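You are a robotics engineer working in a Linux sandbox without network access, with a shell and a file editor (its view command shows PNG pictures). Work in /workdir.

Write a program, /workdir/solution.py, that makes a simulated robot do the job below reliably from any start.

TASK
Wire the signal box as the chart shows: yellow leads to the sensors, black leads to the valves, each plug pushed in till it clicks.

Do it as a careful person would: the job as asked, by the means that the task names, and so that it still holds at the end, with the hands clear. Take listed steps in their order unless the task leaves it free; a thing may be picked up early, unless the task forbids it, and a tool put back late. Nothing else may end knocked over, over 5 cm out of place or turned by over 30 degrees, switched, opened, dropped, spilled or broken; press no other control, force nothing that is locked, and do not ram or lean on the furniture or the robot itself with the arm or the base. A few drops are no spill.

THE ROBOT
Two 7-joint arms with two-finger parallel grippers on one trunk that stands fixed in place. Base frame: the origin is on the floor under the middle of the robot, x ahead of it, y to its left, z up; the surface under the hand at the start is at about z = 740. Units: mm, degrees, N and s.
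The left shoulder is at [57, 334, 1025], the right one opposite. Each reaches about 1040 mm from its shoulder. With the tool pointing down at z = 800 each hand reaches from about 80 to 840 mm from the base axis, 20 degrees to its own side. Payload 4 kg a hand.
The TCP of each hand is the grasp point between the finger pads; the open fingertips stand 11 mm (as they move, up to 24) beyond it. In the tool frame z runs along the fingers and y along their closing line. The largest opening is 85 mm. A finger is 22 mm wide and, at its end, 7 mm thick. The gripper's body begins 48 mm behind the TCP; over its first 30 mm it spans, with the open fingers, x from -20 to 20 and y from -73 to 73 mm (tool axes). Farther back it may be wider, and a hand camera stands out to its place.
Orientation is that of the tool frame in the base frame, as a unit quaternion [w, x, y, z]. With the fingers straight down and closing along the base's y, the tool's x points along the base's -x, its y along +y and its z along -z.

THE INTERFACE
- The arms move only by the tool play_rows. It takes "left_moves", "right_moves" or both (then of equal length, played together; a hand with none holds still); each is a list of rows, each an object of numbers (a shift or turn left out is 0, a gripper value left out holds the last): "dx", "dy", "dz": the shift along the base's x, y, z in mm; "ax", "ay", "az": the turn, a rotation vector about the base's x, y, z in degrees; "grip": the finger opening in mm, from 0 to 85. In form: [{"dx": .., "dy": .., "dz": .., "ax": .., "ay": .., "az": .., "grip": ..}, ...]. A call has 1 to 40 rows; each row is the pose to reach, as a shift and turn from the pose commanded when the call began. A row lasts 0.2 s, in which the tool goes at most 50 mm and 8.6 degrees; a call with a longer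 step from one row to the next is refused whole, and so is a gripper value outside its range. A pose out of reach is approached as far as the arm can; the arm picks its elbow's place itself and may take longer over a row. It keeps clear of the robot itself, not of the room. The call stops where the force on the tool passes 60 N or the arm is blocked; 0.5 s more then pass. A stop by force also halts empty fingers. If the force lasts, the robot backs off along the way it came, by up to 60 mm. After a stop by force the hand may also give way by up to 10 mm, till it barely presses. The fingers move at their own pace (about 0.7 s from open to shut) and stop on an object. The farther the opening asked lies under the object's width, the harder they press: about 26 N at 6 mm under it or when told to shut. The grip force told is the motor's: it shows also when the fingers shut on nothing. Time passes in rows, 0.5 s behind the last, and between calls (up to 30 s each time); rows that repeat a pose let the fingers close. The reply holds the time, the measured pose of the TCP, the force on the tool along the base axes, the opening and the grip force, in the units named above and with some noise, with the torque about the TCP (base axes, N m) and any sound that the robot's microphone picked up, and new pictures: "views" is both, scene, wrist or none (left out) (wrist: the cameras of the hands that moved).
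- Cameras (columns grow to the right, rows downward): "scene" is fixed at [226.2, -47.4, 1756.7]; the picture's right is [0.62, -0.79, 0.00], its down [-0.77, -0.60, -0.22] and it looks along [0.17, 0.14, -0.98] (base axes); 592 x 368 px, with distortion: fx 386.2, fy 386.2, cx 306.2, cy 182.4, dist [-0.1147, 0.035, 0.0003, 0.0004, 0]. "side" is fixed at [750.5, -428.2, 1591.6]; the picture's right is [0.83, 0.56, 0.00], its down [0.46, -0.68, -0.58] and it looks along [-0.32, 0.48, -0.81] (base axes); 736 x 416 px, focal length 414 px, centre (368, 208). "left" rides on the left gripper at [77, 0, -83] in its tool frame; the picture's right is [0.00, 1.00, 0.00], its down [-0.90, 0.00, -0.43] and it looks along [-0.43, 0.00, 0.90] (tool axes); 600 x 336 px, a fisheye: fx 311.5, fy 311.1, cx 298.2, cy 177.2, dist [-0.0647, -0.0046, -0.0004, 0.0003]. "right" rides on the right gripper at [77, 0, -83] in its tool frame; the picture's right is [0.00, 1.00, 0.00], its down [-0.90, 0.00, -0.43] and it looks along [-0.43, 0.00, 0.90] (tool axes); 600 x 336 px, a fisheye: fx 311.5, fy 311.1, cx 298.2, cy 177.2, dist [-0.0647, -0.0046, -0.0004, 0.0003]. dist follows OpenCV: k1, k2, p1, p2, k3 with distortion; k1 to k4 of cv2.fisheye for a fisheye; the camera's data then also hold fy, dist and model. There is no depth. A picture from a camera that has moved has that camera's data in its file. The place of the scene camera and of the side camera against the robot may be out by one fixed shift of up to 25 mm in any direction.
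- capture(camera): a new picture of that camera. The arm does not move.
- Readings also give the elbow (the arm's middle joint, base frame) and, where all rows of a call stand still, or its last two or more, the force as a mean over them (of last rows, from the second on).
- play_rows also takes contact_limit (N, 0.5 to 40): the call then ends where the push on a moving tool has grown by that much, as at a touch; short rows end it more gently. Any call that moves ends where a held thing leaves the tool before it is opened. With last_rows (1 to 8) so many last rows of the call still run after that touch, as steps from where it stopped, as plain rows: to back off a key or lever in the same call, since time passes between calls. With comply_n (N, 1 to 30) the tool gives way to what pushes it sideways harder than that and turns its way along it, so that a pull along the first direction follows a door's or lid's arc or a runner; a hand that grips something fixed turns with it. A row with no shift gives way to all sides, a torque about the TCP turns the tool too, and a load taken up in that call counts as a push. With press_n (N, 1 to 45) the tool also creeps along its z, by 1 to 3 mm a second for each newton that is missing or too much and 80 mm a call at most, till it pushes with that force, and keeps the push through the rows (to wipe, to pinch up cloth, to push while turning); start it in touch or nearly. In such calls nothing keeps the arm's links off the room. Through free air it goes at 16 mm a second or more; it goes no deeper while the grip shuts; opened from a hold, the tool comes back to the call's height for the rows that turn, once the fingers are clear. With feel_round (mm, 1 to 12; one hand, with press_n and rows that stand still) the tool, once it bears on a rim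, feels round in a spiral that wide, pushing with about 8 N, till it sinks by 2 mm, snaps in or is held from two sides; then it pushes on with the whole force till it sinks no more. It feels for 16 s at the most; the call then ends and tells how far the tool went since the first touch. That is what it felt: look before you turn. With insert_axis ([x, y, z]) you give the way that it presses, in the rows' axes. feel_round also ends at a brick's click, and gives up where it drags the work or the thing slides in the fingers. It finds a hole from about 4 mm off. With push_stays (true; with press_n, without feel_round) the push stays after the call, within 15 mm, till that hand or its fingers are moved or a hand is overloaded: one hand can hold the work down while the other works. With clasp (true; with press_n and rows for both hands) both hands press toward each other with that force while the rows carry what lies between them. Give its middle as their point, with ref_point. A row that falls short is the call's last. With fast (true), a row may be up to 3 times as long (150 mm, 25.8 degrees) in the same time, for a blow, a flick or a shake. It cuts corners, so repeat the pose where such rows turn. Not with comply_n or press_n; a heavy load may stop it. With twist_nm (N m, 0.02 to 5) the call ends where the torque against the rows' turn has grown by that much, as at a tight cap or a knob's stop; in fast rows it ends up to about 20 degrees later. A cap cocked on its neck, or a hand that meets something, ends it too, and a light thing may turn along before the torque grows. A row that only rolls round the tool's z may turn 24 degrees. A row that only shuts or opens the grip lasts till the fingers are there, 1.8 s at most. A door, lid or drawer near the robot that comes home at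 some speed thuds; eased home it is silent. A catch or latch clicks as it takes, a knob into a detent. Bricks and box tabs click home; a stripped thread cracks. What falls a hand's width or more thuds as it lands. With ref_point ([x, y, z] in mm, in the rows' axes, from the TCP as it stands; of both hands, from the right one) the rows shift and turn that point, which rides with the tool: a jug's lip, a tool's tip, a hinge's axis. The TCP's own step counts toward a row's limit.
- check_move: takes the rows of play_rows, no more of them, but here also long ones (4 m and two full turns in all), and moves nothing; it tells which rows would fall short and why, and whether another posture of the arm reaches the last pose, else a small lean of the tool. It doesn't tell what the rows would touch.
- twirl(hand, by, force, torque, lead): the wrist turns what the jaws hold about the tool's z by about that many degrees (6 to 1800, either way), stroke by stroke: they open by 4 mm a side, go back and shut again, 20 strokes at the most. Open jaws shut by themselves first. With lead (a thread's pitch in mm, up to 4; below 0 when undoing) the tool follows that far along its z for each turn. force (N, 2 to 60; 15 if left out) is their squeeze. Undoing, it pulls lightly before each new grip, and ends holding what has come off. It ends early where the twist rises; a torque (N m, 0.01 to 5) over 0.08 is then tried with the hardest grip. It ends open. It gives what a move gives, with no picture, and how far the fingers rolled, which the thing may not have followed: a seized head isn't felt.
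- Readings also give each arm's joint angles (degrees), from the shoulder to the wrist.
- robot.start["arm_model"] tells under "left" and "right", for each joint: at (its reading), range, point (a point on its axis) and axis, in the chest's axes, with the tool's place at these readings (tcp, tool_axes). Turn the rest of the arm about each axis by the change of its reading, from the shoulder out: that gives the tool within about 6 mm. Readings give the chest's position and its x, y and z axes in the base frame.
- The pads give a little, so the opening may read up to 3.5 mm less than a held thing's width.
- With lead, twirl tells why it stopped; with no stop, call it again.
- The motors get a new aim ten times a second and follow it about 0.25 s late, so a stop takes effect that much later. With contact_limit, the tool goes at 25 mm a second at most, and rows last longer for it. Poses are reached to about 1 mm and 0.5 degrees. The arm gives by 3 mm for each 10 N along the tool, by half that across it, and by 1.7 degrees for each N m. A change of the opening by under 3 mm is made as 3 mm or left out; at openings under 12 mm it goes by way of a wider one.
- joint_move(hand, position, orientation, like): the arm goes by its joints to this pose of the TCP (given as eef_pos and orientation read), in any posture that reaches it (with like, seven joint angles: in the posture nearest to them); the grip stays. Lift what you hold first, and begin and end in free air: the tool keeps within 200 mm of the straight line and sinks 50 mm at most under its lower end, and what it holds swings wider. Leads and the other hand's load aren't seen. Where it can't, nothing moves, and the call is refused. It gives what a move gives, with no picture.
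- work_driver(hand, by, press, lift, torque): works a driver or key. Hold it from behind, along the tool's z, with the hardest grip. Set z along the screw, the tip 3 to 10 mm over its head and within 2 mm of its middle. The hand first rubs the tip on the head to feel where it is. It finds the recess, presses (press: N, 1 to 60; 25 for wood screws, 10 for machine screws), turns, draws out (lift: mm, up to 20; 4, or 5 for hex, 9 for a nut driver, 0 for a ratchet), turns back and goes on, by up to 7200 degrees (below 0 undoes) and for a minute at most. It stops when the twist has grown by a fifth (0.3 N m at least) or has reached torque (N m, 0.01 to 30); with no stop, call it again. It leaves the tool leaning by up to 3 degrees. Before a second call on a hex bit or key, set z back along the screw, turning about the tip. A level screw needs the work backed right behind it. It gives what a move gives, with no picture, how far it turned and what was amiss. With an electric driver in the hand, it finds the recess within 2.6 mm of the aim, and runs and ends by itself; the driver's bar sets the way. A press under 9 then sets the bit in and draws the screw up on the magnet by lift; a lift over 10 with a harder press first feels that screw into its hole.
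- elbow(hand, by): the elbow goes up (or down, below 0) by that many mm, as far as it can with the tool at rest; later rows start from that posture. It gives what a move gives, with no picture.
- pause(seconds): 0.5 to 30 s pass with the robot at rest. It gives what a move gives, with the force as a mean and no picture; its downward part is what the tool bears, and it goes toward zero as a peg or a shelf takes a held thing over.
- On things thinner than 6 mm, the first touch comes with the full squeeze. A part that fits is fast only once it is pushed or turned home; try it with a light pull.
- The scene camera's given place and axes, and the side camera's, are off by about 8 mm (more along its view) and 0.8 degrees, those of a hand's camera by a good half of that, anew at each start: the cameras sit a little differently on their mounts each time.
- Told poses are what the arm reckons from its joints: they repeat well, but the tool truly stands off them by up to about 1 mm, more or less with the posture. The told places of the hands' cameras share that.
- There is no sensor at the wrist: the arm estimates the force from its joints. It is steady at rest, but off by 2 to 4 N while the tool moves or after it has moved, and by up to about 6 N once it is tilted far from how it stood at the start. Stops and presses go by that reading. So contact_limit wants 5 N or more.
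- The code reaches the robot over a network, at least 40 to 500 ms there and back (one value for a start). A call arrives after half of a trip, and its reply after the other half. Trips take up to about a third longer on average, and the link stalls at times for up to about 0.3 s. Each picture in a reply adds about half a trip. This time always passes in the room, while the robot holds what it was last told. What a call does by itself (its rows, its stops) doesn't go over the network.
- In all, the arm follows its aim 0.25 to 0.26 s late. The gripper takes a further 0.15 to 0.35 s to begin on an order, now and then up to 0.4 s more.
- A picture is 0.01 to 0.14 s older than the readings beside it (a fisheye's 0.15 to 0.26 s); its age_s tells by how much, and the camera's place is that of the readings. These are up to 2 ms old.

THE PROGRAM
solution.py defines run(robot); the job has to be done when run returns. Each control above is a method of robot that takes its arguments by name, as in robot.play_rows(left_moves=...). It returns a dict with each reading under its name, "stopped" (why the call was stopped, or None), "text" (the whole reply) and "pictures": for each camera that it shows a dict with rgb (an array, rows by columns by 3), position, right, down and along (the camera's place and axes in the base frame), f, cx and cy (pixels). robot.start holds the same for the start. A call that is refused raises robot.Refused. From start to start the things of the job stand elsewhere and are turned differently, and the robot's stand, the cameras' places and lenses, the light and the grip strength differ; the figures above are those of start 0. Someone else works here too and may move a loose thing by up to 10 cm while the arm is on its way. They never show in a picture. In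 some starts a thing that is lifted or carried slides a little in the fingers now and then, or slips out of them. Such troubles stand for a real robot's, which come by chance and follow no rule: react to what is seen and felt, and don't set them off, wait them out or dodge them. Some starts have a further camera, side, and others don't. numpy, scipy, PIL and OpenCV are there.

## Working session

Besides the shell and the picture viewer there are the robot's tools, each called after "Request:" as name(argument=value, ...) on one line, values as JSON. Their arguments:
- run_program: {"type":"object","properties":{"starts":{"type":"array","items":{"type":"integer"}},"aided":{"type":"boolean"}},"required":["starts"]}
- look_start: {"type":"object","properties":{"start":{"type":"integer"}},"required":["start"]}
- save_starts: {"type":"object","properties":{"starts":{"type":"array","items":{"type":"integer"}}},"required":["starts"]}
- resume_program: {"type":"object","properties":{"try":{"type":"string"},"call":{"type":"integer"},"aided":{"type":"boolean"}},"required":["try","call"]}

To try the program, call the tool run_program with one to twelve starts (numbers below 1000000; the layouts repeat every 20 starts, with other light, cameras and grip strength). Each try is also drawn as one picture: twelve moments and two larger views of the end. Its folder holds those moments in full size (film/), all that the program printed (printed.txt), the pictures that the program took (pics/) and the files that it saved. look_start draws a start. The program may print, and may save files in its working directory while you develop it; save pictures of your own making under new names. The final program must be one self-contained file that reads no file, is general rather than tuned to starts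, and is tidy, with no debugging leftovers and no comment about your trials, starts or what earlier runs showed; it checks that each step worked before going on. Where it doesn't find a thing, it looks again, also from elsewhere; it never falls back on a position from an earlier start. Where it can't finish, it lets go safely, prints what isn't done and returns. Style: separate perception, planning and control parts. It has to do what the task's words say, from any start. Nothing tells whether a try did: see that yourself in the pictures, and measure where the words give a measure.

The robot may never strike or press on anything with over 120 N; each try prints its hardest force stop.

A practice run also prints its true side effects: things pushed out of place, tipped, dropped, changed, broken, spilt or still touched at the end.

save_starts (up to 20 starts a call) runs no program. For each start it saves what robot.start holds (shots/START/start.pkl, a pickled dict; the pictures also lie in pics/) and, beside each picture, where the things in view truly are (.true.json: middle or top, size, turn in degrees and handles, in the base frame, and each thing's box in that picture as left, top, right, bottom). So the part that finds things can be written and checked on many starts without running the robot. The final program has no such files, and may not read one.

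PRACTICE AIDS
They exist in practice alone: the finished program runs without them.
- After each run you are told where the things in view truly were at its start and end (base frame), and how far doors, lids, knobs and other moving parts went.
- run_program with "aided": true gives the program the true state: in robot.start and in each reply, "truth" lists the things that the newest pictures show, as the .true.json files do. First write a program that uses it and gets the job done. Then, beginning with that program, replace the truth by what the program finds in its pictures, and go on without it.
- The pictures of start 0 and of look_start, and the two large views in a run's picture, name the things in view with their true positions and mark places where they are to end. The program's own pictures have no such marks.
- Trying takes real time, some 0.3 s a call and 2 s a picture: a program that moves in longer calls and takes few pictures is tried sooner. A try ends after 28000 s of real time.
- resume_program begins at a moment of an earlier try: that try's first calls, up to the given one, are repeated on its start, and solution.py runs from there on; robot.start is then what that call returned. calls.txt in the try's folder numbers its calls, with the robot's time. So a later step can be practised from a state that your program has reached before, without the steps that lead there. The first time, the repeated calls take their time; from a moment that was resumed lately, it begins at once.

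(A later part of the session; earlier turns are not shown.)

```bash
cd /workdir && cat src/e_plan.py
```

```text
# =============================================================================
# Planning
# =============================================================================
# Options are weighed by costs: about 1 is a slight risk, and HOPELESS is as bad as having to pull a plug free.

HOPELESS = 8.0
WRIST_BEHIND_TCP = 310.0
PLUG_OPENINGS = {21.0: 0.0, 17.0: 0.7}                          # with their costs
PLUG_GRIPS = {-1.0: 0.0, -4.5: 0.4, 2.0: 0.6, -8.0: 1.2}        # places along the barrel, with their costs
CABLE_OPENINGS = {13.0: 0.0, 9.0: 0.7}
COMB_OPENING = 26.0
SIDESTEP_HEIGHT = 16.0
PULL_HEIGHT = 13.0


class Reach:
    """What one arm can do near the rail."""

    def __init__(self, start, hand):
        chest = np.array(start["chest position"]), np.array(start["chest axes"])
        shoulder, elbow, wrist = chest[0] + np.array(start["arm_model"][hand]["point"])[1::2] @ chest[1]
        self.shoulder = shoulder
        self.length = np.linalg.norm(elbow - shoulder) + np.linalg.norm(wrist - elbow)
        self.side = 1 if hand == "left" else -1

    def spare(self, pose):
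        """How much farther the arm could stretch."""
        return self.length - np.linalg.norm(pose.tcp - WRIST_BEHIND_TCP * pose.tool[:, 2] - self.shoulder)

    def nearest_yaw(self, yaw):
        """The heading nearest to that one which the wrist can turn to."""
        return self.side * np.clip(self.side * wrap(yaw), -52, 120)

    def eased(self, pose):
        """A pose for looking at the bench, leaned toward the shoulder as far as it takes to reach it."""
        pivot = np.r_[pose.tcp[:2], BENCH_Z]
        turn = Rotation.from_rotvec(unit(np.cross(UP, self.shoulder - pivot)), degrees=True).as_matrix()
        eased = pose
        for _ in range(30):
            if self.spare(eased) < 40:
                eased = Pose(pivot + turn @ (eased.tcp - pivot), turn @ eased.tool)
        lowest = [leaned.place(np.vstack(finger_hulls(WIDE_OPEN)))[:, 2].min() for leaned in (pose, eased)]
        return eased.shifted(UP * (lowest[0] - lowest[1]))

    def strain(self, rail, pose, opening):
        """The cost of a pose: 0 for an easy one, infinite out of reach or too near the rail."""
        spare, yaw = self.spare(pose), bearing(np.cross(pose.tool[:, 1], UP))
        if spare < 25 or abs(self.nearest_yaw(yaw) - yaw) > 0.1:
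            return np.inf
        corners = rail.local(pose.place(np.vstack(finger_hulls(opening))))
        room = np.maximum(-corners[:, 0], corners[:, 2] - RAIL_TOP).min()
        return np.inf if room < 1.5 else (max(100 - spare, 0) / 45) ** 2 + (max(5 - room, 0) / 2) ** 2


@dataclass
class Grasp:
    """How to take a thing: the fingers, that far open, come down through the poses of the way and shut at the pose.

    If the way ends elsewhere, they open there and comb along the thing, which pushes its neighbours aside.
    """
    cost: float
    hold: Hold = None
    pose: Pose = None
    opening: float = None
    way: tuple = ()


def bench_hold(radius, pitch, along=0.0):
    """The hold on a round thing that lies on the bench, in which the fingertips just miss the bench."""
    lean = np.radians(pitch)
    tips = 0.15 * radius + FINGER_HALF_WIDTH * abs(np.sin(lean))
    return Hold(np.array([along, 0.0, fingertip(2 * radius) + (tips - radius) / np.cos(lean)]), pitch)


def choose_roll(reach, rail, hold, socket):
    """The easiest roll of the hand about a held plug for pushing it into a socket: (cost, roll)."""
    home = rail.seated(socket)
    return min((reach.strain(rail, hold.pose(home, roll), max(PLUG_OPENINGS)) + (roll / 14) ** 2, roll)
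               for roll in range(-24, 25, 6))


def effort(reach, rail, plug, socket):
    """Roughly what it costs that arm to take a plug and push it in, were nothing in the way."""
    costs = [np.inf]
    for pitch in (0, 6, 12, 18):
        holds = {along: bench_hold(BARREL_RADIUS, pitch, along) for along in (-1.0, -8.0)}
        cost = min(reach.strain(rail, hold.pose(plug), min(PLUG_OPENINGS)) + PLUG_GRIPS[along]
                   for along, hold in holds.items()) + (pitch / 8) ** 2
        if cost < min(costs):
            costs.append(cost + choose_roll(reach, rail, holds[-1.0], socket)[0])
    return min(costs)


def hindrance(clutter, pose, opening, hanging=True):
    """The cost of what gets under or between open fingers that sink to a pose."""
    x, y = np.mgrid[-12:12.1:1.5, -opening / 2 + 0.75:opening / 2:1.5].reshape(2, -1)
    depths = []
    for points in (finger_undersides(opening), np.c_[x, y, np.full(len(x), fingertip(opening))]):
        points = pose.place(points)
        depths.append(clutter.heights(points, hanging) - (points[:, 2] - clutter.bench.rail.bench))
    depths = np.hstack(depths)
    return 3 * min((depths > 0.5).sum() / 25, 1) + (depths > 7).sum() / 2


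def choose_descent(reach, rail, clutter, pose, openings, limit):
    """The best way down to a pose for less than a limit: (cost, opening, poses).

    With a sidestep the fingers sink beside it, and nudge hanging cables away as they move over.
    """
    best = (limit, None, None)
    for opening, tightness in openings.items():
        if reach.strain(rail, pose, opening) + tightness + hindrance(clutter, pose, opening, hanging=False) > best[0]:
            continue
        for sidestep in (0, -8, 8, -15, 15, -23, 23):
            over = pose.shifted(SIDESTEP_HEIGHT * UP)
            way = (over.shifted(sidestep * pose.tool[:, 1]), over, pose)
            cost = tightness + max(reach.strain(rail, part, opening) for part in way[::2])
            if sidestep:
                cost += 2 + abs(sidestep) / 12 + hindrance(clutter, pose, opening, hanging=False)
            if cost < best[0]:
                cost += hindrance(clutter, way[0] if sidestep else pose, opening)
                best = min(best, (cost, opening, way), key=lambda option: option[0])
    return best


def choose_grasp(reach, rail, clutter, plug, cable, doubts, socket):
    """The best way for an arm to take a plug so that it can push it into a socket; the cost is that of the clutter.

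    The fingers land at its barrel, or astride its cable.
    """
    landings = [(None, 0.0)]
    for at in range(10, 60, 7):
        run = (plug.centre - cable[at]) @ plug.axes[:, 0]
        swept = clutter.cover(plug, (-max(run, 12), 12), 7, hanging=False)
        landings.append((cable[at], 2.5 + run / 40 + min(swept, 2) + 8 * doubts[max(at - 11, 4):at + 12].mean()))
    total, best = np.inf, Grasp(np.inf)
    for (landing, combing), pitch in itertools.product(landings, sorted(range(-4, 21, 2), key=abs)):
        for along, oddness in PLUG_GRIPS.items() if landing is None else [(-1.0, abs(pitch) / 6)]:
            hold = replace(bench_hold(BARREL_RADIUS, pitch, along), pitch=pitch - plug.pitch)
            pose = down = hold.pose(plug)
            ease, openings = choose_roll(reach, rail, hold, socket)[0] + (pitch / 8) ** 2, PLUG_OPENINGS
            if landing is not None:
                down, openings = pose.shifted((landing - plug.point(along)) * [1, 1, 0]), CABLE_OPENINGS
                ease += reach.strain(rail, pose, COMB_OPENING)
            known = ease + combing + oddness
            if known < total:
                cost, opening, way = choose_descent(reach, rail, clutter, down, openings, total - known)
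                if way:
                    total = known + cost
                    best = Grasp(total - ease - reach.strain(rail, down, opening), hold, pose, opening, way)
    return best


def way_out(rail, grasp):
    """Shifts that draw a gripped plug back from under what the fingers have pushed aside, but not toward the rail."""
    back, ahead = unit(grasp.pose.tool[:, 0] * [1, 1, 0]), rail.axes[:, 0]
    landing, over = (pose.tcp - grasp.pose.tcp for pose in (grasp.way[-1], grasp.way[0]))
    low = (10 + max(landing @ back, 0)) * back + 2 * UP
    return [shift - ahead * max(shift @ ahead, 0) for shift in (low, low + over - landing)]


def regrasp(reach, rail, socket, gap):
    """The best way for an arm to take a plug that stands out of a socket by a gap."""
    plug, opening = Plug(rail.seated(socket).point(-gap), rail.yaw), max(PLUG_OPENINGS)
    holds = [bench_hold(BARREL_RADIUS, pitch, -1.0) for pitch in (0, 6, 12, 18)]
    costs = [reach.strain(rail, hold.pose(plug), opening) + (hold.pitch / 8) ** 2 for hold in holds]
    hold = holds[np.argmin(costs)]
    pose = hold.pose(plug)
    return Grasp(min(costs), hold, pose, opening, (pose.shifted(SIDESTEP_HEIGHT * UP), pose))


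def before_socket(rail, socket):
    """Where a plug that has come out of a socket is laid down."""
    return Plug(rail.seated(socket).point(-55, 0, BARREL_RADIUS + 6 - SOCKET_HEIGHT), rail.yaw)


def awkwardness(reaches, rail, clutter, places, socket):
    """Of some (cost, plug, anything), the one that costs least with the plug to be taken from there."""
    def crowded(plug):
        ahead, left, _ = rail.local(plug.centre)
        return ((max(-190 - ahead, abs(left) - 350, 0) / 18) ** 2
                + 0.4 * HOPELESS * min(2 * clutter.cover(plug, (-18, 18), 24), 1)
                + HOPELESS * min(2 * clutter.cover(plug, (-24, 16), 20, hanging=False), 1))

    places = sorted(((cost + crowded(plug), plug, rest) for cost, plug, rest in places), key=lambda place: place[0])
    places = [(cost + min(3 * HOPELESS, *(effort(reach, rail, plug, socket) for reach in reaches)), plug, rest)
              for cost, plug, rest in places[:60]]
    return min(places, key=lambda place: place[0], default=(np.inf, None, None))


def choose_rest(reach, reaches, rail, clutter, plug, hold, socket):
    """A free place near where it was taken, for laying a held plug down."""
    places = []
    for ahead, left in itertools.product(range(-45, 61, 15), range(-60, 61, 15)):
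        rest = Plug(np.r_[plug.point(ahead, left)[:2], rail.bench + BARREL_RADIUS + 3], plug.yaw)
        places.append((np.hypot(ahead, left) / 40 + reach.strain(rail, hold.pose(rest), max(PLUG_OPENINGS)), rest, None))
    return awkwardness(reaches, rail, clutter, places, socket)[1]


def crowding(plug, balls, blur):
    """The cost to be expected from taking a plug beside a thing whose place is known to within blur."""
    ahead, left, up = ((balls[:, :3] - plug.centre) @ plug.axes).T
    top = up + BARREL_RADIUS + balls[:, 3]
    aside = np.interp(top, (5, 13, 25, 42, 48), (14, 16, 22, 25, 40)) + balls[:, 3] - abs(left)
    along = np.interp(top, (42, 48), (9, 18)) + 0.5 * balls[:, 3] - abs(ahead + 2)
    harm = np.where(balls[:, 3] > 3, HOPELESS, 0.45 * HOPELESS)
    return (harm * special.ndtr(aside / blur) * special.ndtr(along / blur)).max()


def laid_lead(rail, wire):
    """Roughly how the lead of a finished wire comes to lie."""
    first, second = SOCKETS[list(wire.sockets)]
    part = np.linspace(-1, 1, 83)
    out = 1 - abs(part)
    depth = COLLAR_END - BOOT_END + out * np.sqrt(CABLE_LENGTH ** 2 - 1.3 * (first - second) ** 2) / 2
    left = (first + second) / 2 + (second - first) / 2 * np.sign(part) * (1 - out ** 2)
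    away = np.hypot(depth - COLLAR_END, (second - first) / 2 * out ** 2)
    up = np.interp(away, (60, 200), (-CABLE_RADIUS, CABLE_RADIUS - SOCKET_HEIGHT))
    return Lead(wire.colour, tuple(map(rail.seated, wire.sockets)), rail.point(-depth, left, up))


def sweeping(rail, lead, laid, other):
    """The cost of the plugs of another lead that the cable of a lead rolls away as it is drawn to where it is laid."""
    cable = lead.cable_from(max(lead.plugs, key=lambda plug: rail.local(plug.centre)[1]))
    cable = cable[np.linspace(0, len(cable) - 1, len(laid.cable)).astype(int)]
    path = np.linspace(cable, laid.cable, 24)[1:].reshape(-1, 3)
    dragging = path[rail.local(path)[:, 0] < -110]
    plugs = np.array([plug.centre for plug in other.loose])
    return 0.5 * HOPELESS * special.ndtr((14 - distances(plugs, dragging).min(1)) / 8).max()


def left_behind(rail, plug, partner, socket):
    """Where the partner comes to lie when a lead's first plug is put in, and the cost of the doubt about that.

    If the plug moves well away from it, the springy cable only turns it outward; else it rolls off.
    """
    (ahead, left, _), (own_ahead, own_left, up) = rail.local(plug.centre), rail.local(partner.centre)
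    outward = np.sign(own_left - left)
    spacing = (own_left - SOCKETS[socket]) * outward
    wider = max(spacing - 60, 0)
    own_ahead = min(own_ahead + 8 + 0.32 * (-COLLAR_END - ahead) * np.exp(-wider / 100), -PIN_END)
    own_left += outward * (30 * np.exp(-wider / 50) - max(spacing - 320, 0))
    yaw = outward * min(0.17 * wider + 0.35 * (-COLLAR_END - own_ahead), 85)
    doubt = min((max(135 - spacing, 0) / 35) ** 2 + (max(spacing - 250, 0) / 45) ** 2, HOPELESS)
    return Plug(rail.point(own_ahead, own_left, up), rail.yaw + yaw), doubt


@dataclass
class Step:
    """One plug of a lead, and the socket that it goes into."""
    lead: Lead
    plug: Plug
    socket: int


def misplaced(leads, wires, seated):
    """The sockets of the leads that cannot come to be wired as the chart shows."""
    return [socket for lead in leads for socket in lead.sockets
            if not any(seated & set(wire.sockets) == lead.sockets for wire in wires)]


def ways_to_wire(rail, lead, wires, seated):
    """Each way to go on with a lead: its wire, its cost of its own, and its plugs to take, each with its socket."""
    loose = sorted(lead.loose, key=lambda plug: -rail.local(plug.centre)[1])
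    for wire in wires:
        empty = [socket for socket in wire.sockets if socket not in seated]
        if wire.colour != lead.colour or len(empty) != len(loose) or not lead.sockets <= set(wire.sockets):
            continue
        for first, (plug, socket) in enumerate(zip(loose, empty)):
            moves, cost = [(plug, socket)], crowding(plug, lead.balls(but=plug), 3)
            if len(loose) == 2:
                partner, doubt = left_behind(rail, plug, loose[1 - first], socket)
                moves.append((partner, empty[1 - first]))
                cost += doubt
            yield wire, cost, moves


def choose_step(reaches, rail, wires, leads, seated, failures):
    """The first step of the order of work in which the fingers meet the fewest other plugs and cables.

    leads are the unfinished ones, and failures(point) tells how often a step has failed there.
    None if nothing can be done.
    """
    laid = {wire: laid_lead(rail, wire) for wire in wires}
    things = {lead: lead.balls() for lead in leads} | {wire: lead.balls() for wire, lead in laid.items()}
    options = []
    for lead in leads:
        for wire, cost, moves in ways_to_wire(rail, lead, wires, seated):
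            cost += sum(0.5 * min(HOPELESS * 1.5, *(effort(reach, rail, *move) for reach in reaches)) for move in moves)
            nuisance = {thing: sum(crowding(plug, balls, 3 + 7 * later + 5 * (thing in wires))
                                   for later, (plug, _) in enumerate(moves))
                        + (0 if thing in wires else sweeping(rail, lead, laid[wire], thing))
                        for thing, balls in things.items() if thing is not lead}
            options.append((wire, cost, nuisance, Step(lead, *moves[0])))

    @lru_cache(None)
    def cheapest(waiting, finished):
        best = (np.inf if waiting else 0.0, None)
        for wire, cost, nuisance, step in options:
            if step.lead in waiting and wire not in finished:
                others = waiting - {step.lead}
                total = (cost + sum(nuisance[thing] for thing in others | finished)
                         + 5 * sum(len(other.sockets) for other in others)
                         + 0.9 * cheapest(others, finished | {wire})[0])
                if len(waiting) == len(leads):
                    total += 2.5 * failures(step.plug.centre) + 0.4 * max(step.lead.doubt - 4, 0)
                best = min(best, (total, step), key=lambda option: option[0])
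        return best

    total, step = cheapest(frozenset(leads), frozenset(wire for wire in wires if seated >= set(wire.sockets)))
    log("plan", total)
    return step


def best_grip(reach, rail, clutter, pieces):
    """The best way to grip one of some thin pieces, each given with a cost: (piece, grasp), or None."""
    best, limit = None, 3 * HOPELESS
    for pitch, (piece, known) in itertools.product((0, 5, 10), pieces):
        if known + pitch / 5 < limit:
            hold = bench_hold(min(piece.centre[2] - rail.bench, BARREL_RADIUS), pitch)
            pose = hold.pose(piece)
            known += pitch / 5 + 2 * hindrance(clutter, pose, min(CABLE_OPENINGS), hanging=False)
            cost, opening, way = choose_descent(reach, rail, clutter, pose, CABLE_OPENINGS, limit - known)
            if way:
                best, limit = (piece, Grasp(known + cost, hold, pose, opening, way)), known + cost
    return best


def pulling_grips(reach, rail, clutter, plug, cable, doubts):
    """The best grip on each stretch of a plug's cable, and on its pin if the plug is seen plainly."""
    def piece(point, yaw):
        return Plug(np.r_[point[:2], max(point[2], rail.bench + CABLE_RADIUS)], wrap(yaw))

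    groups = [[(piece(cable[at] - 8 * UP, bearing(cable[at - 8] - cable[at + 8]) + turn),
                at / 60 + 2 * (turn != 0) + 18 * doubts[at - 10:at + 11].mean())
               for turn, at in itertools.product((0, -20, 20, 180), stations)]
              for stations in np.arange(14, 158, 3).reshape(-1, 6)]
    if plug.score > 0.45:
        groups.append([(piece(plug.point(PIN_END + 4), plug.yaw + turn), 1.5 + 2 * (turn != 0)) for turn in (0, 180)])
    return list(filter(None, (best_grip(reach, rail, clutter, pieces) for pieces in groups)))


def choose_pull(reach, reaches, rail, clutter, grips, plug, socket):
    """How to pull on a plug's pin or cable so that the plug trails to a free and handy place.

    Gives the cost, and the piece that is gripped with the grasp and the pose to pull to.
    """
    options = []
    for (piece, grasp), turn, distance in itertools.product(grips, range(-75, 76, 15), (30, 50, 75, 110)):
        heading, length = bearing(plug.centre - piece.centre), np.linalg.norm(plug.centre - piece.centre)
        swing = turn - 2 * np.degrees(np.arctan(np.tan(np.radians(turn / 2)) * np.exp(-distance / length)))
        way = Plug(piece.centre, heading + turn)
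        end = grasp.hold.pose(Plug(way.point(-distance), reach.nearest_yaw(piece.yaw + swing)))
        place = way.point(-distance) + length * frame(heading + swing)[:, 0]
        by_pin = length < 40 and abs(wrap(heading - plug.yaw)) > 150
        trailed = Plug(np.r_[place[:2], rail.bench + BARREL_RADIUS], wrap(heading + swing + 180 * by_pin))
        cost = (grasp.cost + distance / 70 + (turn / 50) ** 2 + reach.strain(rail, end, grasp.opening)
                + 1.5 * HOPELESS * min(clutter.cover(way, (-distance - 14, -10), 13), 1.5))
        if rail.local(end.tcp)[0] > 35 - BENCH_DEPTH:
            options.append((cost, trailed, (piece, grasp, end)))
    return awkwardness(reaches, rail, clutter, options, socket)[::2]
```

```bash
cd /workdir && head -c 29000 src/f_ctrl.py
```

```text
# =============================================================================
# Control
# =============================================================================

class Trouble(Exception):
    """A step did not work out."""


class Blocked(Trouble):
    """There is no good way to take a plug where it lies."""


class Arms:
    """Moves the hands from pose to pose, and keeps the robot's last reading and what it has heard."""

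    def __init__(self, robot):
        self.robot, self.reading, self.heard = robot, robot.start, ""

    def call(self, control, **arguments):
        try:
            self.reading = getattr(self.robot, control)(**arguments)
        except self.robot.Refused as refusal:
            raise Trouble(f"the robot refuses a move: {refusal}") from refusal
        self.heard += str(self.reading.get("heard") or "")

    def play(self, paths, grip=None, step=40.0, rest=2, **options):
        """Takes each hand through its poses, then rests for some rows; tells whether nothing stopped it."""
        tracks = {hand: hand.track(poses, step) for hand, poses in paths.items()}
        length = max(map(len, tracks.values())) + rest
        for first in range(0, length, 40):
            last = min(first + 40, length)
            parts = {hand: [track[min(index, len(track) - 1)] for index in range(first, last)]
                     for hand, track in tracks.items()}
            moves = {f"{hand.name}_moves": [hand.row(pose, grip) for pose in part] for hand, part in parts.items()}
            self.call("play_rows", **moves, **(options if last == length else {**options, "views": "none"}))
            for hand, part in parts.items():
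                hand.aim = hand.pose if self.reading["stopped"] else part[-1]
            if self.reading["stopped"]:
                return False
        return True

    def look(self, goals):
        """Opens these hands, takes them to their poses and gives their views."""
        paths = {hand: hand.over(hand.reach.eased(goal), BENCH_Z + 105) for hand, goal in goals.items()}
        if not self.play(paths, WIDE_OPEN, views="wrist"):
            raise Trouble(f"a hand is stopped on its way: {self.reading['stopped']}")
        for hand in goals:
            hand.aim = hand.pose
        return [hand.view() for hand in goals]


class Hand:
    """One arm with its gripper and its camera, and what it does with plugs and cables."""
    GIVE = np.array([0.5, 0.12, 0.25])      # mm that the hand yields to each N, in the rail's axes
    SAG = 0.09                              # mm that a held pin sinks for each N of a level push
    BARREL_WIDTHS, CABLE_WIDTHS = (12.2, 13.5), (1.5, 5.8)          # the openings that they are held with
    POSTURE = [-70, 35, -90, 85, 35, 90, 160]       # joint angles, with the elbow out

    def __init__(self, arms, name):
        self.arms, self.name = arms, name
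        self.reach = Reach(arms.reading, name)
        self.aim, self.rail = self.pose, None
        picture = arms.reading["pictures"][name]
        axes = np.array([picture[key] for key in ("right", "down", "along")])
        self.mount = np.r_[0.0, 0.0, 0.0, axes @ (picture["position"] - self.aim.tcp)]

    def read(self, key):
        return np.array(self.arms.reading[f"{self.name}_{key}"], float)

    @property
    def pose(self):
        return Pose(self.read("eef_pos"), Rotation.from_quat(np.roll(self.read("orientation"), -1)).as_matrix())

    @property
    def opening(self):
        return float(self.read("width"))

    def view(self):
        return View(self.arms.reading["pictures"][self.name], self.pose, self.opening, self.mount, self.rail)

    def track(self, poses, step):
        """The poses of the rows that lead through these poses."""
        track = [self.aim]
        for goal in poses:
            start = track[-1]
            turn = Rotation.from_matrix(goal.tool @ start.tool.T).as_rotvec(degrees=True)
            count = int(max(np.linalg.norm(goal.tcp - start.tcp) / step, np.linalg.norm(turn) / 7)) + 1
            track += [Pose(start.tcp + (goal.tcp - start.tcp) * part,
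                           Rotation.from_rotvec(turn * part, degrees=True).as_matrix() @ start.tool)
                      for part in np.arange(1, count + 1) / count]
        return track[1:]

    def row(self, pose, grip):
        turn = Rotation.from_matrix(pose.tool @ self.aim.tool.T).as_rotvec(degrees=True)
        row = dict(zip(("dx", "dy", "dz", "ax", "ay", "az"), map(float, [*(pose.tcp - self.aim.tcp), *turn])))
        return row if grip is None else {**row, "grip": float(grip)}

    def over(self, goal, height):
        """A path to a pose that crosses at no less than that height."""
        return [pose.shifted(UP * (height - pose.tcp[2])) for pose in (self.aim, goal) if pose.tcp[2] < height] + [goal]

    def play(self, *poses, **options):
        return self.arms.play({self: poses}, **options)

    def go(self, *poses, **options):
        """Like play, through free air: makes sure that the hand arrives."""
        for path in (poses, poses[-1:]):
            if not self.play(*path, **options):
                raise Trouble(f"the {self.name} hand is stopped on its way: {self.arms.reading['stopped']}")
            self.aim = self.pose
            if np.linalg.norm(self.aim.tcp - poses[-1].tcp) < 3:
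                return
        raise Trouble(f"the {self.name} hand does not get where it is sent")

    def park(self):
        goal = Pose(np.array([420.0, 480.0 * self.reach.side, 1080.0]), tool_frame())
        if np.linalg.norm(self.aim.tcp - goal.tcp) > 5:
            self.play(*self.over(goal, BENCH_Z + 105))
            self.aim = self.pose

    def straighten(self):
        """Brings an arm whose shoulder or wrist is wound the other way round into its usual posture, if it can."""
        angles = self.read("joint angles")
        if angles[1] < -10 or angles[6] < -110:
            log("STRAIGHTEN", self.name, angles)
            self.park()
            with contextlib.suppress(Trouble):
                self.arms.call("joint_move", hand=self.name, position=self.read("eef_pos").tolist(),
                               orientation=self.read("orientation").tolist(), like=self.POSTURE)
            log(self.read("joint angles"))
            self.aim = self.pose

    def viewpoint(self, ahead, left, up, yaw=0.0, pitch=0.0, roll=0.0):
        """A pose given in the rail's axes for the left hand; the right hand's is its mirror image."""
        side = self.reach.side
        return Pose(self.rail.point(ahead, side * left, up), tool_frame(self.rail.yaw + side * yaw, pitch, side * roll))

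    def look_at(self, thing, places):
        """Close views of a thing on the bench, from these places in its own axes."""
        yaw, foot, views = self.reach.nearest_yaw(thing.yaw), np.r_[thing.centre[:2], self.rail.bench], []
        for ahead, left, pitch in places:
            views += self.arms.look({self: Pose(foot + frame(yaw) @ [ahead, left, 110], tool_frame(yaw, pitch))})
        return views

    def grip(self, grasp, widths, leeway):
        """Brings the fingers down to within leeway and shuts them; what they hold must lie between these widths."""
        self.go(grasp.way[0].shifted(70 * UP), grip=grasp.opening, rest=5 if grasp.opening > 12 else 9)
        self.play(grasp.way[0].shifted(38 * UP), step=16, rest=0)
        self.play(*grasp.way, step=3, contact_limit=8)
        log("down", self.pose.tcp - grasp.way[-1].tcp, self.read("wrist_force"), self.opening)
        if (self.pose.tcp - grasp.way[-1].tcp)[2] > leeway:
            self.let_go(grasp.opening)
            raise Trouble("something is under the fingers")
        if grasp.way[-1] is not grasp.pose:
            self.play(self.aim, grip=COMB_OPENING, rest=4)
            self.play(grasp.pose, step=3, contact_limit=8)
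            log("combed", self.pose.tcp - grasp.pose.tcp, self.read("wrist_force"))
        self.play(self.aim, grip=0, rest=6)
        log("width", self.opening, self.read("grip_force"))
        if not widths[0] < self.opening < widths[1]:
            self.let_go(max(grasp.opening, self.opening + 8))
            raise Trouble("the fingers do not shut on the right thing")

    def let_go(self, opening):
        """Opens the fingers that far, and draws them up clear of everything, wider still lest a cable jams in them."""
        self.play(self.aim, grip=opening, rest=5)
        self.play(self.aim.shifted(16 * UP), step=8, rest=0)
        self.play(self.aim.shifted(UP * (self.rail.bench + 125 - self.aim.tcp[2])), grip=opening + 12, step=10)
        self.aim = self.pose

    def take(self, grasp):
        """Grips a plug by its barrel and draws it out by the way the fingers came; gives the hold that came of it."""
        self.grip(grasp, self.BARREL_WIDTHS, leeway=3.4)
        centre = (grasp.pose.place(grasp.hold.centre) - self.pose.tcp) @ self.pose.tool
        self.play(*(self.aim.shifted(shift) for shift in way_out(self.rail, grasp)), step=8, rest=0)
        return Hold(centre * [1, 0, 1], grasp.hold.pitch)

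    def carry(self, goal):
        """Takes a held plug over the seated ones to a pose."""
        height = self.rail.origin[2] + fingertip(2 * BARREL_RADIUS) + 17
        self.go(*(pose.shifted(UP * (height - pose.tcp[2])) for pose in (self.aim, goal)), goal, step=18)

    def lay(self, pose):
        self.carry(pose.shifted(24 * UP))
        self.play(pose, step=3, contact_limit=6)

    def press(self, home, offset):
        """Aims a held plug that far off its home pose, in the rail's axes; gives the force on the hand in them."""
        if not self.play(home.shifted(self.rail.axes @ offset), step=2.5) or self.opening < 11:
            raise Trouble("the plug has left the fingers")
        return self.read("mean force") @ self.rail.axes

    def push_in(self, home):
        """Pushes a held plug that stands before its socket to its home pose; tells whether it clicked.

        The hand follows the hole's side forces, so that the plug does not cant. If the pin misses the hole,
        it tries higher and lower.
        """
        ahead, since = self.rail.axes[:, 0], len(self.arms.heard)

        def clicked():
            return self.arms.heard.rfind("snap", since) > self.arms.heard.rfind("pop", since)

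        def short():
            return (home.tcp - self.pose.tcp) @ ahead

        for entry in (0, 2.5, -2.5, 5, -5):
            idle = self.press(home, (-13, 0, entry))
            offset, wanted, wiggles = np.array([-3.0, 0, entry + 0.4]), 19.0, [1.3, -2.6, 3.9, -5.2]
            force = self.press(home, offset) - idle
            while not clicked() and offset[0] < 18 and short() > -6:
                missing = wanted + force[0]
                if missing > 3:
                    offset += self.GIVE * [min(missing, 14), *force[1:]] + UP * self.SAG * missing * (force[0] < -4)
                elif wiggles and short() < 6.5:      # the pin jams in the hole
                    offset, wanted = offset + UP * wiggles.pop(0), wanted + 0.8
                else:
                    break
                force = self.press(home, offset) - idle
            log("push", entry, "offset", offset, "short", short(), "force", force, 4 - len(wiggles), self.arms.heard[since:])
            if clicked():
                self.play(self.aim.shifted(ahead * ((self.pose.tcp - self.aim.tcp) @ ahead)), step=2.5, rest=1)
                return True
            canted = short() < 4.5
            self.press(home, (-20, *offset[1:]))
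            if canted:
                break
        return False

    def plug_in(self, hold, socket, rest):
        """Pushes the plug that was just taken into a socket; if it will not click, lays it where rest() says."""
        home = hold.pose(self.rail.seated(socket), choose_roll(self.reach, self.rail, hold, socket)[1])
        try:
            self.carry(home.shifted(-22 * self.rail.axes[:, 0]))
            if not self.push_in(home):
                self.lay(hold.pose(rest()))
                raise Trouble("the plug does not click")
        finally:
            self.let_go(22)

    def press_home(self, grasp, gap):
        """Grips a seated plug that a tug has drawn out by a small gap, and presses it back."""
        self.grip(grasp, self.BARREL_WIDTHS, leeway=3.4)
        home, push = self.aim.shifted(gap * self.rail.axes[:, 0]), 14.0
        try:
            force = self.press(home, push * np.array([self.GIVE[0], 0, self.SAG]))
            log("pressed", (self.pose.tcp - home.tcp) @ self.rail.axes, force)
            self.press(home, np.zeros(3))
        finally:
            self.let_go(22)

    def unplug(self, grasp, rest):
        """Grips a seated plug, draws it out and lays it down."""
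        self.grip(grasp, self.BARREL_WIDTHS, leeway=3.4)
        try:
            self.play(self.aim.shifted(-24 * self.rail.axes[:, 0]), step=2.5)
            self.lay(grasp.hold.pose(rest))
        finally:
            self.let_go(22)

    def pull(self, grasp, end):
        """Grips a pin or a piece of cable and pulls it to another place, but not so hard that a plug pops out."""
        self.grip(grasp, self.CABLE_WIDTHS, leeway=2.5)
        try:
            self.play(self.aim.shifted(PULL_HEIGHT * UP), end.shifted(PULL_HEIGHT * UP), end.shifted(3 * UP),
                      step=4, contact_limit=7)
        finally:
            self.let_go(17)


class Setbacks:
    """The steps since the last click: how many, which plugs they were for, and where they pulled."""

    def __init__(self):
        self.count, self.plugs, self.pulls = 0, [], []

    def failures(self, point):
        return sum(np.linalg.norm((point - plug.centre)[:2]) < 10 for plug in self.plugs)

    def pulled(self, point):
        return any(np.linalg.norm((point - piece.centre)[:2]) < 10 for piece in self.pulls)


class Job:
    """Wires the box, one plug at a time."""
    MOST_STEPS = 90
    MOST_SETBACKS = 20      # in a row

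    # Where the hands look from: ahead, left, up, yaw, pitch, roll, as Hand.viewpoint takes them.
    SOCKET_VIEWS = ((-70, 250, 58, 0, 25, 0), (-50, 250, 38, 0, 12, -20), (-50, 150, 33, 25, 8, 0),
                    (-60, 150, 88, 0, 45, 0), (-70, 60, 58, -25, 25, 0), (-50, 60, 38, 0, 15, -20),
                    (-35, 120, 18, 0, 15, 0))
    LABEL_VIEWS = ((-25, 60, 100, 0, 20, 0), (-25, 255, 100, 0, 20, 0))
    CHART_VIEWS = ((-20, 0, 258, 0, 47, 0), (-40, 30, 230, 0, 55, 0), (-60, -20, 270, 0, 42, 0))
    # Views of a thing on the bench, and of what lies behind it: ahead, left, pitch.
    CLOSE_VIEWS, REAR_VIEWS = ((0, 55, 8), (25, 0, -8), (0, -55, 8)), ((-90, -40, -25), (-90, 40, -25))
    # Rows of views along the rail: ahead, up, pitch.
    NEAR_ROW, FAR_ROW, SOCKET_ROW = (-117, 158, -15), (-237, 158, -15), (-15, 70, 5)

    def __init__(self, robot):
        self.arms = Arms(robot)
        self.hands = [Hand(self.arms, name) for name in HANDS]
        self.reaches = [hand.reach for hand in self.hands]
        self.wires, self.setbacks, self.pops_seen_to = [], Setbacks(), 0
        self.pairings = {colour: [Pairing()] for colour in COLOURS}
        # The sockets that a plug was brought to, that it clicked into, and in which it was pressed once more.
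        self.served, self.seated, self.pressed = set(), set(), set()

    @property
    def rail(self):
        return self.hands[0].rail

    def alone(self, hand):
        """Gets the other hand out of that one's way."""
        self.hands[hand is self.hands[0]].park()
        return hand

    def find_rail(self):
        views = [hand.view() for hand in self.hands]
        for ahead, out in ((430, 200), (520, 280), (400, 140), (None, None)):
            rail, match = locate_rail(views)
            log("rail", match)
            if match > 0.45:
                return rail
            if ahead:
                views = self.arms.look({hand: Pose(np.array([ahead, out * hand.reach.side, 1080.0]), tool_frame())
                                        for hand in self.hands})
        raise Trouble("the sockets are not found")

    def calibrate(self, hand):
        """Fits the hand's camera and its idea of the rail to the sockets; gives its views of their labels."""
        for back in (0, 12, -8):
            views = [self.arms.look({hand: hand.viewpoint(ahead - back, *rest)})[0]
                     for ahead, *rest in self.SOCKET_VIEWS + self.LABEL_VIEWS]
            rail, mount, agreeing = calibrate(views, hand.rail, hand.mount)
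            log(hand.name, agreeing, rail.origin, rail.yaw)
            if agreeing >= 30:
                hand.rail, hand.mount = rail, mount
                return views[len(self.SOCKET_VIEWS):]
        raise Trouble(f"the {hand.name} camera does not make out the sockets")

    def prepare(self):
        """Finds the rail, calibrates both cameras on it and reads the chart."""
        rail, labels, readings = self.find_rail(), [], []
        for hand in self.hands:
            hand.straighten()
            hand.rail = rail
            labels += self.calibrate(self.alone(hand))
            rail = hand.rail
        for place, hand in itertools.product(self.CHART_VIEWS, self.hands[::-1]):
            readings.append(read_chart(self.arms.look({self.alone(hand): hand.viewpoint(*place)})[0], labels))
            self.wires, margin = max(readings, key=lambda reading: reading[1])
            log([wire.sockets for wire in self.wires], margin)
            if margin > 0.15:
                break
        if not self.wires:
            raise Trouble("the chart cannot be read")

    def look_along(self, ahead, up, pitch):
        """Four views in a row before the rail, from other places after each setback."""
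        aside = (0, 25, -20)[self.setbacks.count % 3]
        return [view for outs in ((290, 95), (95, 290))
                for view in self.arms.look({hand: hand.viewpoint(ahead, out + aside * hand.reach.side, up, pitch=pitch)
                                            for hand, out in zip(self.hands, outs)})]

    def survey(self):
        """Finds the leads, looking from more places while one is missing or in doubt."""
        views, earlier = [], dict(self.pairings)
        unsure = [colour for colour in COLOURS if SOCKETS_OF[colour] - self.seated or len(earlier[colour]) > 1]
        for row, most_doubt in ((self.NEAR_ROW, 5), (self.FAR_ROW, 11), (self.SOCKET_ROW, 11)):
            views += self.look_along(*row) if unsure else []
            for colour in unsure[:]:
                self.pairings[colour] = find_pairings(BenchMap(views, self.seated), colour, self.seated, earlier[colour])
                leads = likeliest_leads(self.pairings[colour])
                if sum(lead.doubt < most_doubt for lead in leads) == len(DEVICES[colour]):
                    unsure.remove(colour)
        leads = [lead for colour in COLOURS for lead in likeliest_leads(self.pairings[colour])]
        log("survey", len(views), unsure, [round(float(lead.doubt)) for lead in leads], [[round(float(p[0].merit - q.merit)) for q in p[1:3]] for p in self.pairings.values()])
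        if views: note("survey", views=views, leads=leads, seated=self.seated)
        return leads

    def handle(self, step, moved):
        """Notes for the next survey that a step's lead is touched, and where its plug is moved."""
        for pairing in self.pairings[step.lead.colour]:
            for lead in pairing.leads:
                if step.plug in lead.plugs:
                    lead.plugs, lead.handled = tuple(moved if end is step.plug else end for end in lead.plugs), True

    def inspect(self):
        """Looks which sockets hold their plugs; gives how far each of these stands out."""
        self.pops_seen_to = self.arms.heard.count("pop")
        views = self.look_along(*self.SOCKET_ROW)
        note("inspect", views=views, seated=self.seated)
        gaps = {socket: seating(views, wire.colour, socket)
                for wire in self.wires for socket in self.served & set(wire.sockets)}
        log("gaps", {s: g if g is None else float(g) for s, g in gaps.items()})
        self.served = {socket for socket, gap in gaps.items() if gap is not None}
        self.seated = {socket for socket in self.seated & self.served if gaps[socket] < 3}
        return {socket: gaps[socket] for socket in self.served}

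    def handier(self, point, cost):
        """The hand for which something at a point costs less, the other one being parked; and that cost."""
        costs = {hand: min(cost(hand), 5 * HOPELESS) for hand in self.hands}
        hand = min(costs, key=lambda hand: costs[hand] - hand.reach.side * point[1] / 500)
        return self.alone(hand), costs[hand]

    def pull_free(self, step):
        """Pulls a plug by its cable or its pin to where it can be taken."""
        colour, cable = step.lead.colour, step.lead.cable_from(step.plug)
        piece = Plug(cable[10], bearing(cable[2] - cable[18]))
        hand, _ = self.handier(piece.centre, lambda hand: hand.reach.strain(
            hand.rail, bench_hold(CABLE_RADIUS, 5).pose(piece), max(CABLE_OPENINGS)))
        views = hand.look_at(step.plug, self.CLOSE_VIEWS)
        plug = find_again(BenchMap(views, self.seated, step.plug.centre, 80), colour, step.plug)
        plug = plug or replace(step.plug, score=0.0)
        bench = BenchMap(views + hand.look_at(step.plug, self.REAR_VIEWS), self.seated, piece.centre, 210)
        cable, doubts = follow_cable(bench, colour, cable, plug)
        clutter = Clutter(bench, plug, cable)
        grips = [(piece, grasp) for piece, grasp in pulling_grips(hand.reach, hand.rail, clutter, plug, cable, doubts)
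                 if not self.setbacks.pulled(piece.centre)]
        cost, pull = choose_pull(hand.reach, self.reaches, hand.rail, clutter, grips, plug, step.socket)
        note("tug", views=bench.views, colour=colour, plug=plug, seated=self.seated,
             lead=step.lead.cable_from(step.plug), socket=step.socket, hand=hand.name)
        if cost > HOPELESS * (2 + self.setbacks.count / 2):
            raise Trouble("the plug cannot be pulled anywhere")
        piece, grasp, end = pull
        log("TUG", hand.name, cost, grasp.cost, ((piece.centre - plug.centre) @ plug.axes)[:2], hand.rail.local(grasp.pose.tcp)[:2], "to", hand.rail.local(end.tcp)[:2])
        self.setbacks.pulls.append(piece)
        hand.pull(grasp, end)

    def put_in(self, step):
        """Takes the plug of a step with the handier hand, and pushes it in."""
        colour = step.lead.colour
        hand, cost = self.handier(step.plug.centre, lambda hand: effort(hand.reach, hand.rail, step.plug, step.socket))
        log("STEP", colour, self.rail.local(step.plug.centre)[:2], step.plug.yaw, "to", step.socket, hand.name, cost)
        if cost > 2 * HOPELESS:
            raise Blocked("no hand can bring the plug to its socket from there")
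        bench = BenchMap(hand.look_at(step.plug, self.CLOSE_VIEWS), self.seated, step.plug.centre, 110)
        plug = find_again(bench, colour, step.plug)
        note("close", views=bench.views, colour=colour, guess=step.plug, seen=plug, seated=self.seated,
             lead=step.lead.cable_from(step.plug), socket=step.socket, hand=hand.name)
        if plug is None:
            raise Trouble("the plug is not where it was seen")
        cable, doubts = follow_cable(bench, colour, step.lead.cable_from(step.plug), plug)
        clutter = Clutter(bench, plug, cable)
        grasp = choose_grasp(hand.reach, hand.rail, clutter, plug, cable, doubts, step.socket)
        if grasp.hold: log("grasp", grasp.cost, grasp.opening, grasp.hold.centre[0], grasp.hold.pitch, "from", ((grasp.way[0].tcp - grasp.pose.tcp) @ plug.axes)[:2], "score", plug.score, plug.centre[2] - hand.rail.bench, plug.pitch)
        if grasp.cost > HOPELESS * (0.85 + self.setbacks.count / 6):
            raise Blocked("there is no room for the fingers")
        hold = hand.take(grasp)
        self.served.add(step.socket)
        self.handle(step, self.rail.seated(step.socket))
        hand.plug_in(hold, step.socket,
                     lambda: choose_rest(hand.reach, self.reaches, hand.rail, clutter, plug, hold, step.socket))
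        self.seated.add(step.socket)
        log("SEATED", step.socket)

    def hand_for(self, socket, gap):
        """The handier hand for a plug that stands out of a socket by a gap, and its grasp."""
        hand, _ = self.handier(self.rail.socket(socket), lambda hand: regrasp(hand.reach, hand.rail, socket, gap).cost)
        return hand, regrasp(hand.reach, hand.rail, socket, gap)

    def reseat(self, socket, gap):
        """Presses a plug home that stands out of its socket; if it has not clicked, pushes it in anew."""
        hand, grasp = self.hand_for(socket, gap)
        log("AGAIN", socket, gap, hand.name)
        if socket in self.seated:
            self.pressed.add(socket)
            hand.press_home(grasp, gap)
        else:
            hand.plug_in(hand.take(grasp), socket, lambda: before_socket(hand.rail, socket))
            self.seated.add(socket)

    def unplug(self, socket):
        """Takes a plug out that has turned out to be on another lead than it seemed."""
        log("UNPLUG", socket)
        hand, grasp = self.hand_for(socket, 0.0)
        hand.unplug(grasp, before_socket(hand.rail, socket))
        self.inspect()

    def work_on(self, step):
        """Puts a plug in, or pulls it free if it cannot be taken or that has just failed."""
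        failures = self.setbacks.failures(step.plug.centre)
        self.setbacks.plugs.append(step.plug)
        self.handle(step, step.plug)
        if failures % 2:
            log("AFTER FAILURE", step.lead.colour, self.rail.local(step.plug.centre)[:2], step.plug.yaw, "to", step.socket)
            return self.pull_free(step)
        try:
            self.put_in(step)
        except Blocked as why:
            log("BLOCKED", why)
            self.pull_free(step)

    def take_step(self):
        """Does the next thing that there is to do; tells whether all is found done."""
        for hand in self.hands:
            hand.straighten()
        gaps, popped = {}, self.arms.heard.count("pop") > self.pops_seen_to
        if popped or self.served > self.seated or len(self.seated) == len(SOCKETS):
            gaps = self.inspect()
        if self.served > self.seated:
            socket = min(self.served - self.seated)
            self.reseat(socket, gaps[socket])
            return False
        leads = self.survey()
        if wrong := misplaced(leads, self.wires, self.seated):
            self.unplug(min(wrong))
        elif len(self.seated) < len(SOCKETS):
            unfinished = [lead for lead in leads if lead.loose]
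            step = choose_step(self.reaches, self.rail, self.wires, unfinished, self.seated, self.setbacks.failures)
            if step is None:
                raise Trouble("the other leads are not found")
            self.work_on(step)
        else:
            proud = [socket for socket in sorted(self.seated - self.pressed) if gaps[socket] > 0]
            for socket in proud:
                self.reseat(socket, gaps[socket])
            return not proud
        return False

    def wire_up(self):
        for _ in range(self.MOST_STEPS):
            before, last_trouble = set(self.seated), None
            try:
                if self.take_step():
                    return
            except Trouble as trouble:
                log("TROUBLE", trouble)
                last_trouble = trouble
            self.setbacks.count += 1
            if self.seated - before:
                self.setbacks = Setbacks()
            elif self.setbacks.count > self.MOST_SETBACKS:
                break
        raise last_trouble or Trouble("too many steps have gone wrong")

    def do(self):
        try:
            self.prepare()
            self.wire_up()
        except Trouble as trouble:
            print(f"Giving up: {trouble}.")
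        for hand in self.hands:
            hand.park()
        empty = sorted(set(range(len(SOCKETS))) - self.seated)
        if empty:
            print("Not done: no plug is home in these sockets, counted from the left:", [index + 1 for index in empty])
        else:
            print("All leads are wired as the chart shows.")


def run(robot):
    Job(robot).do()
```

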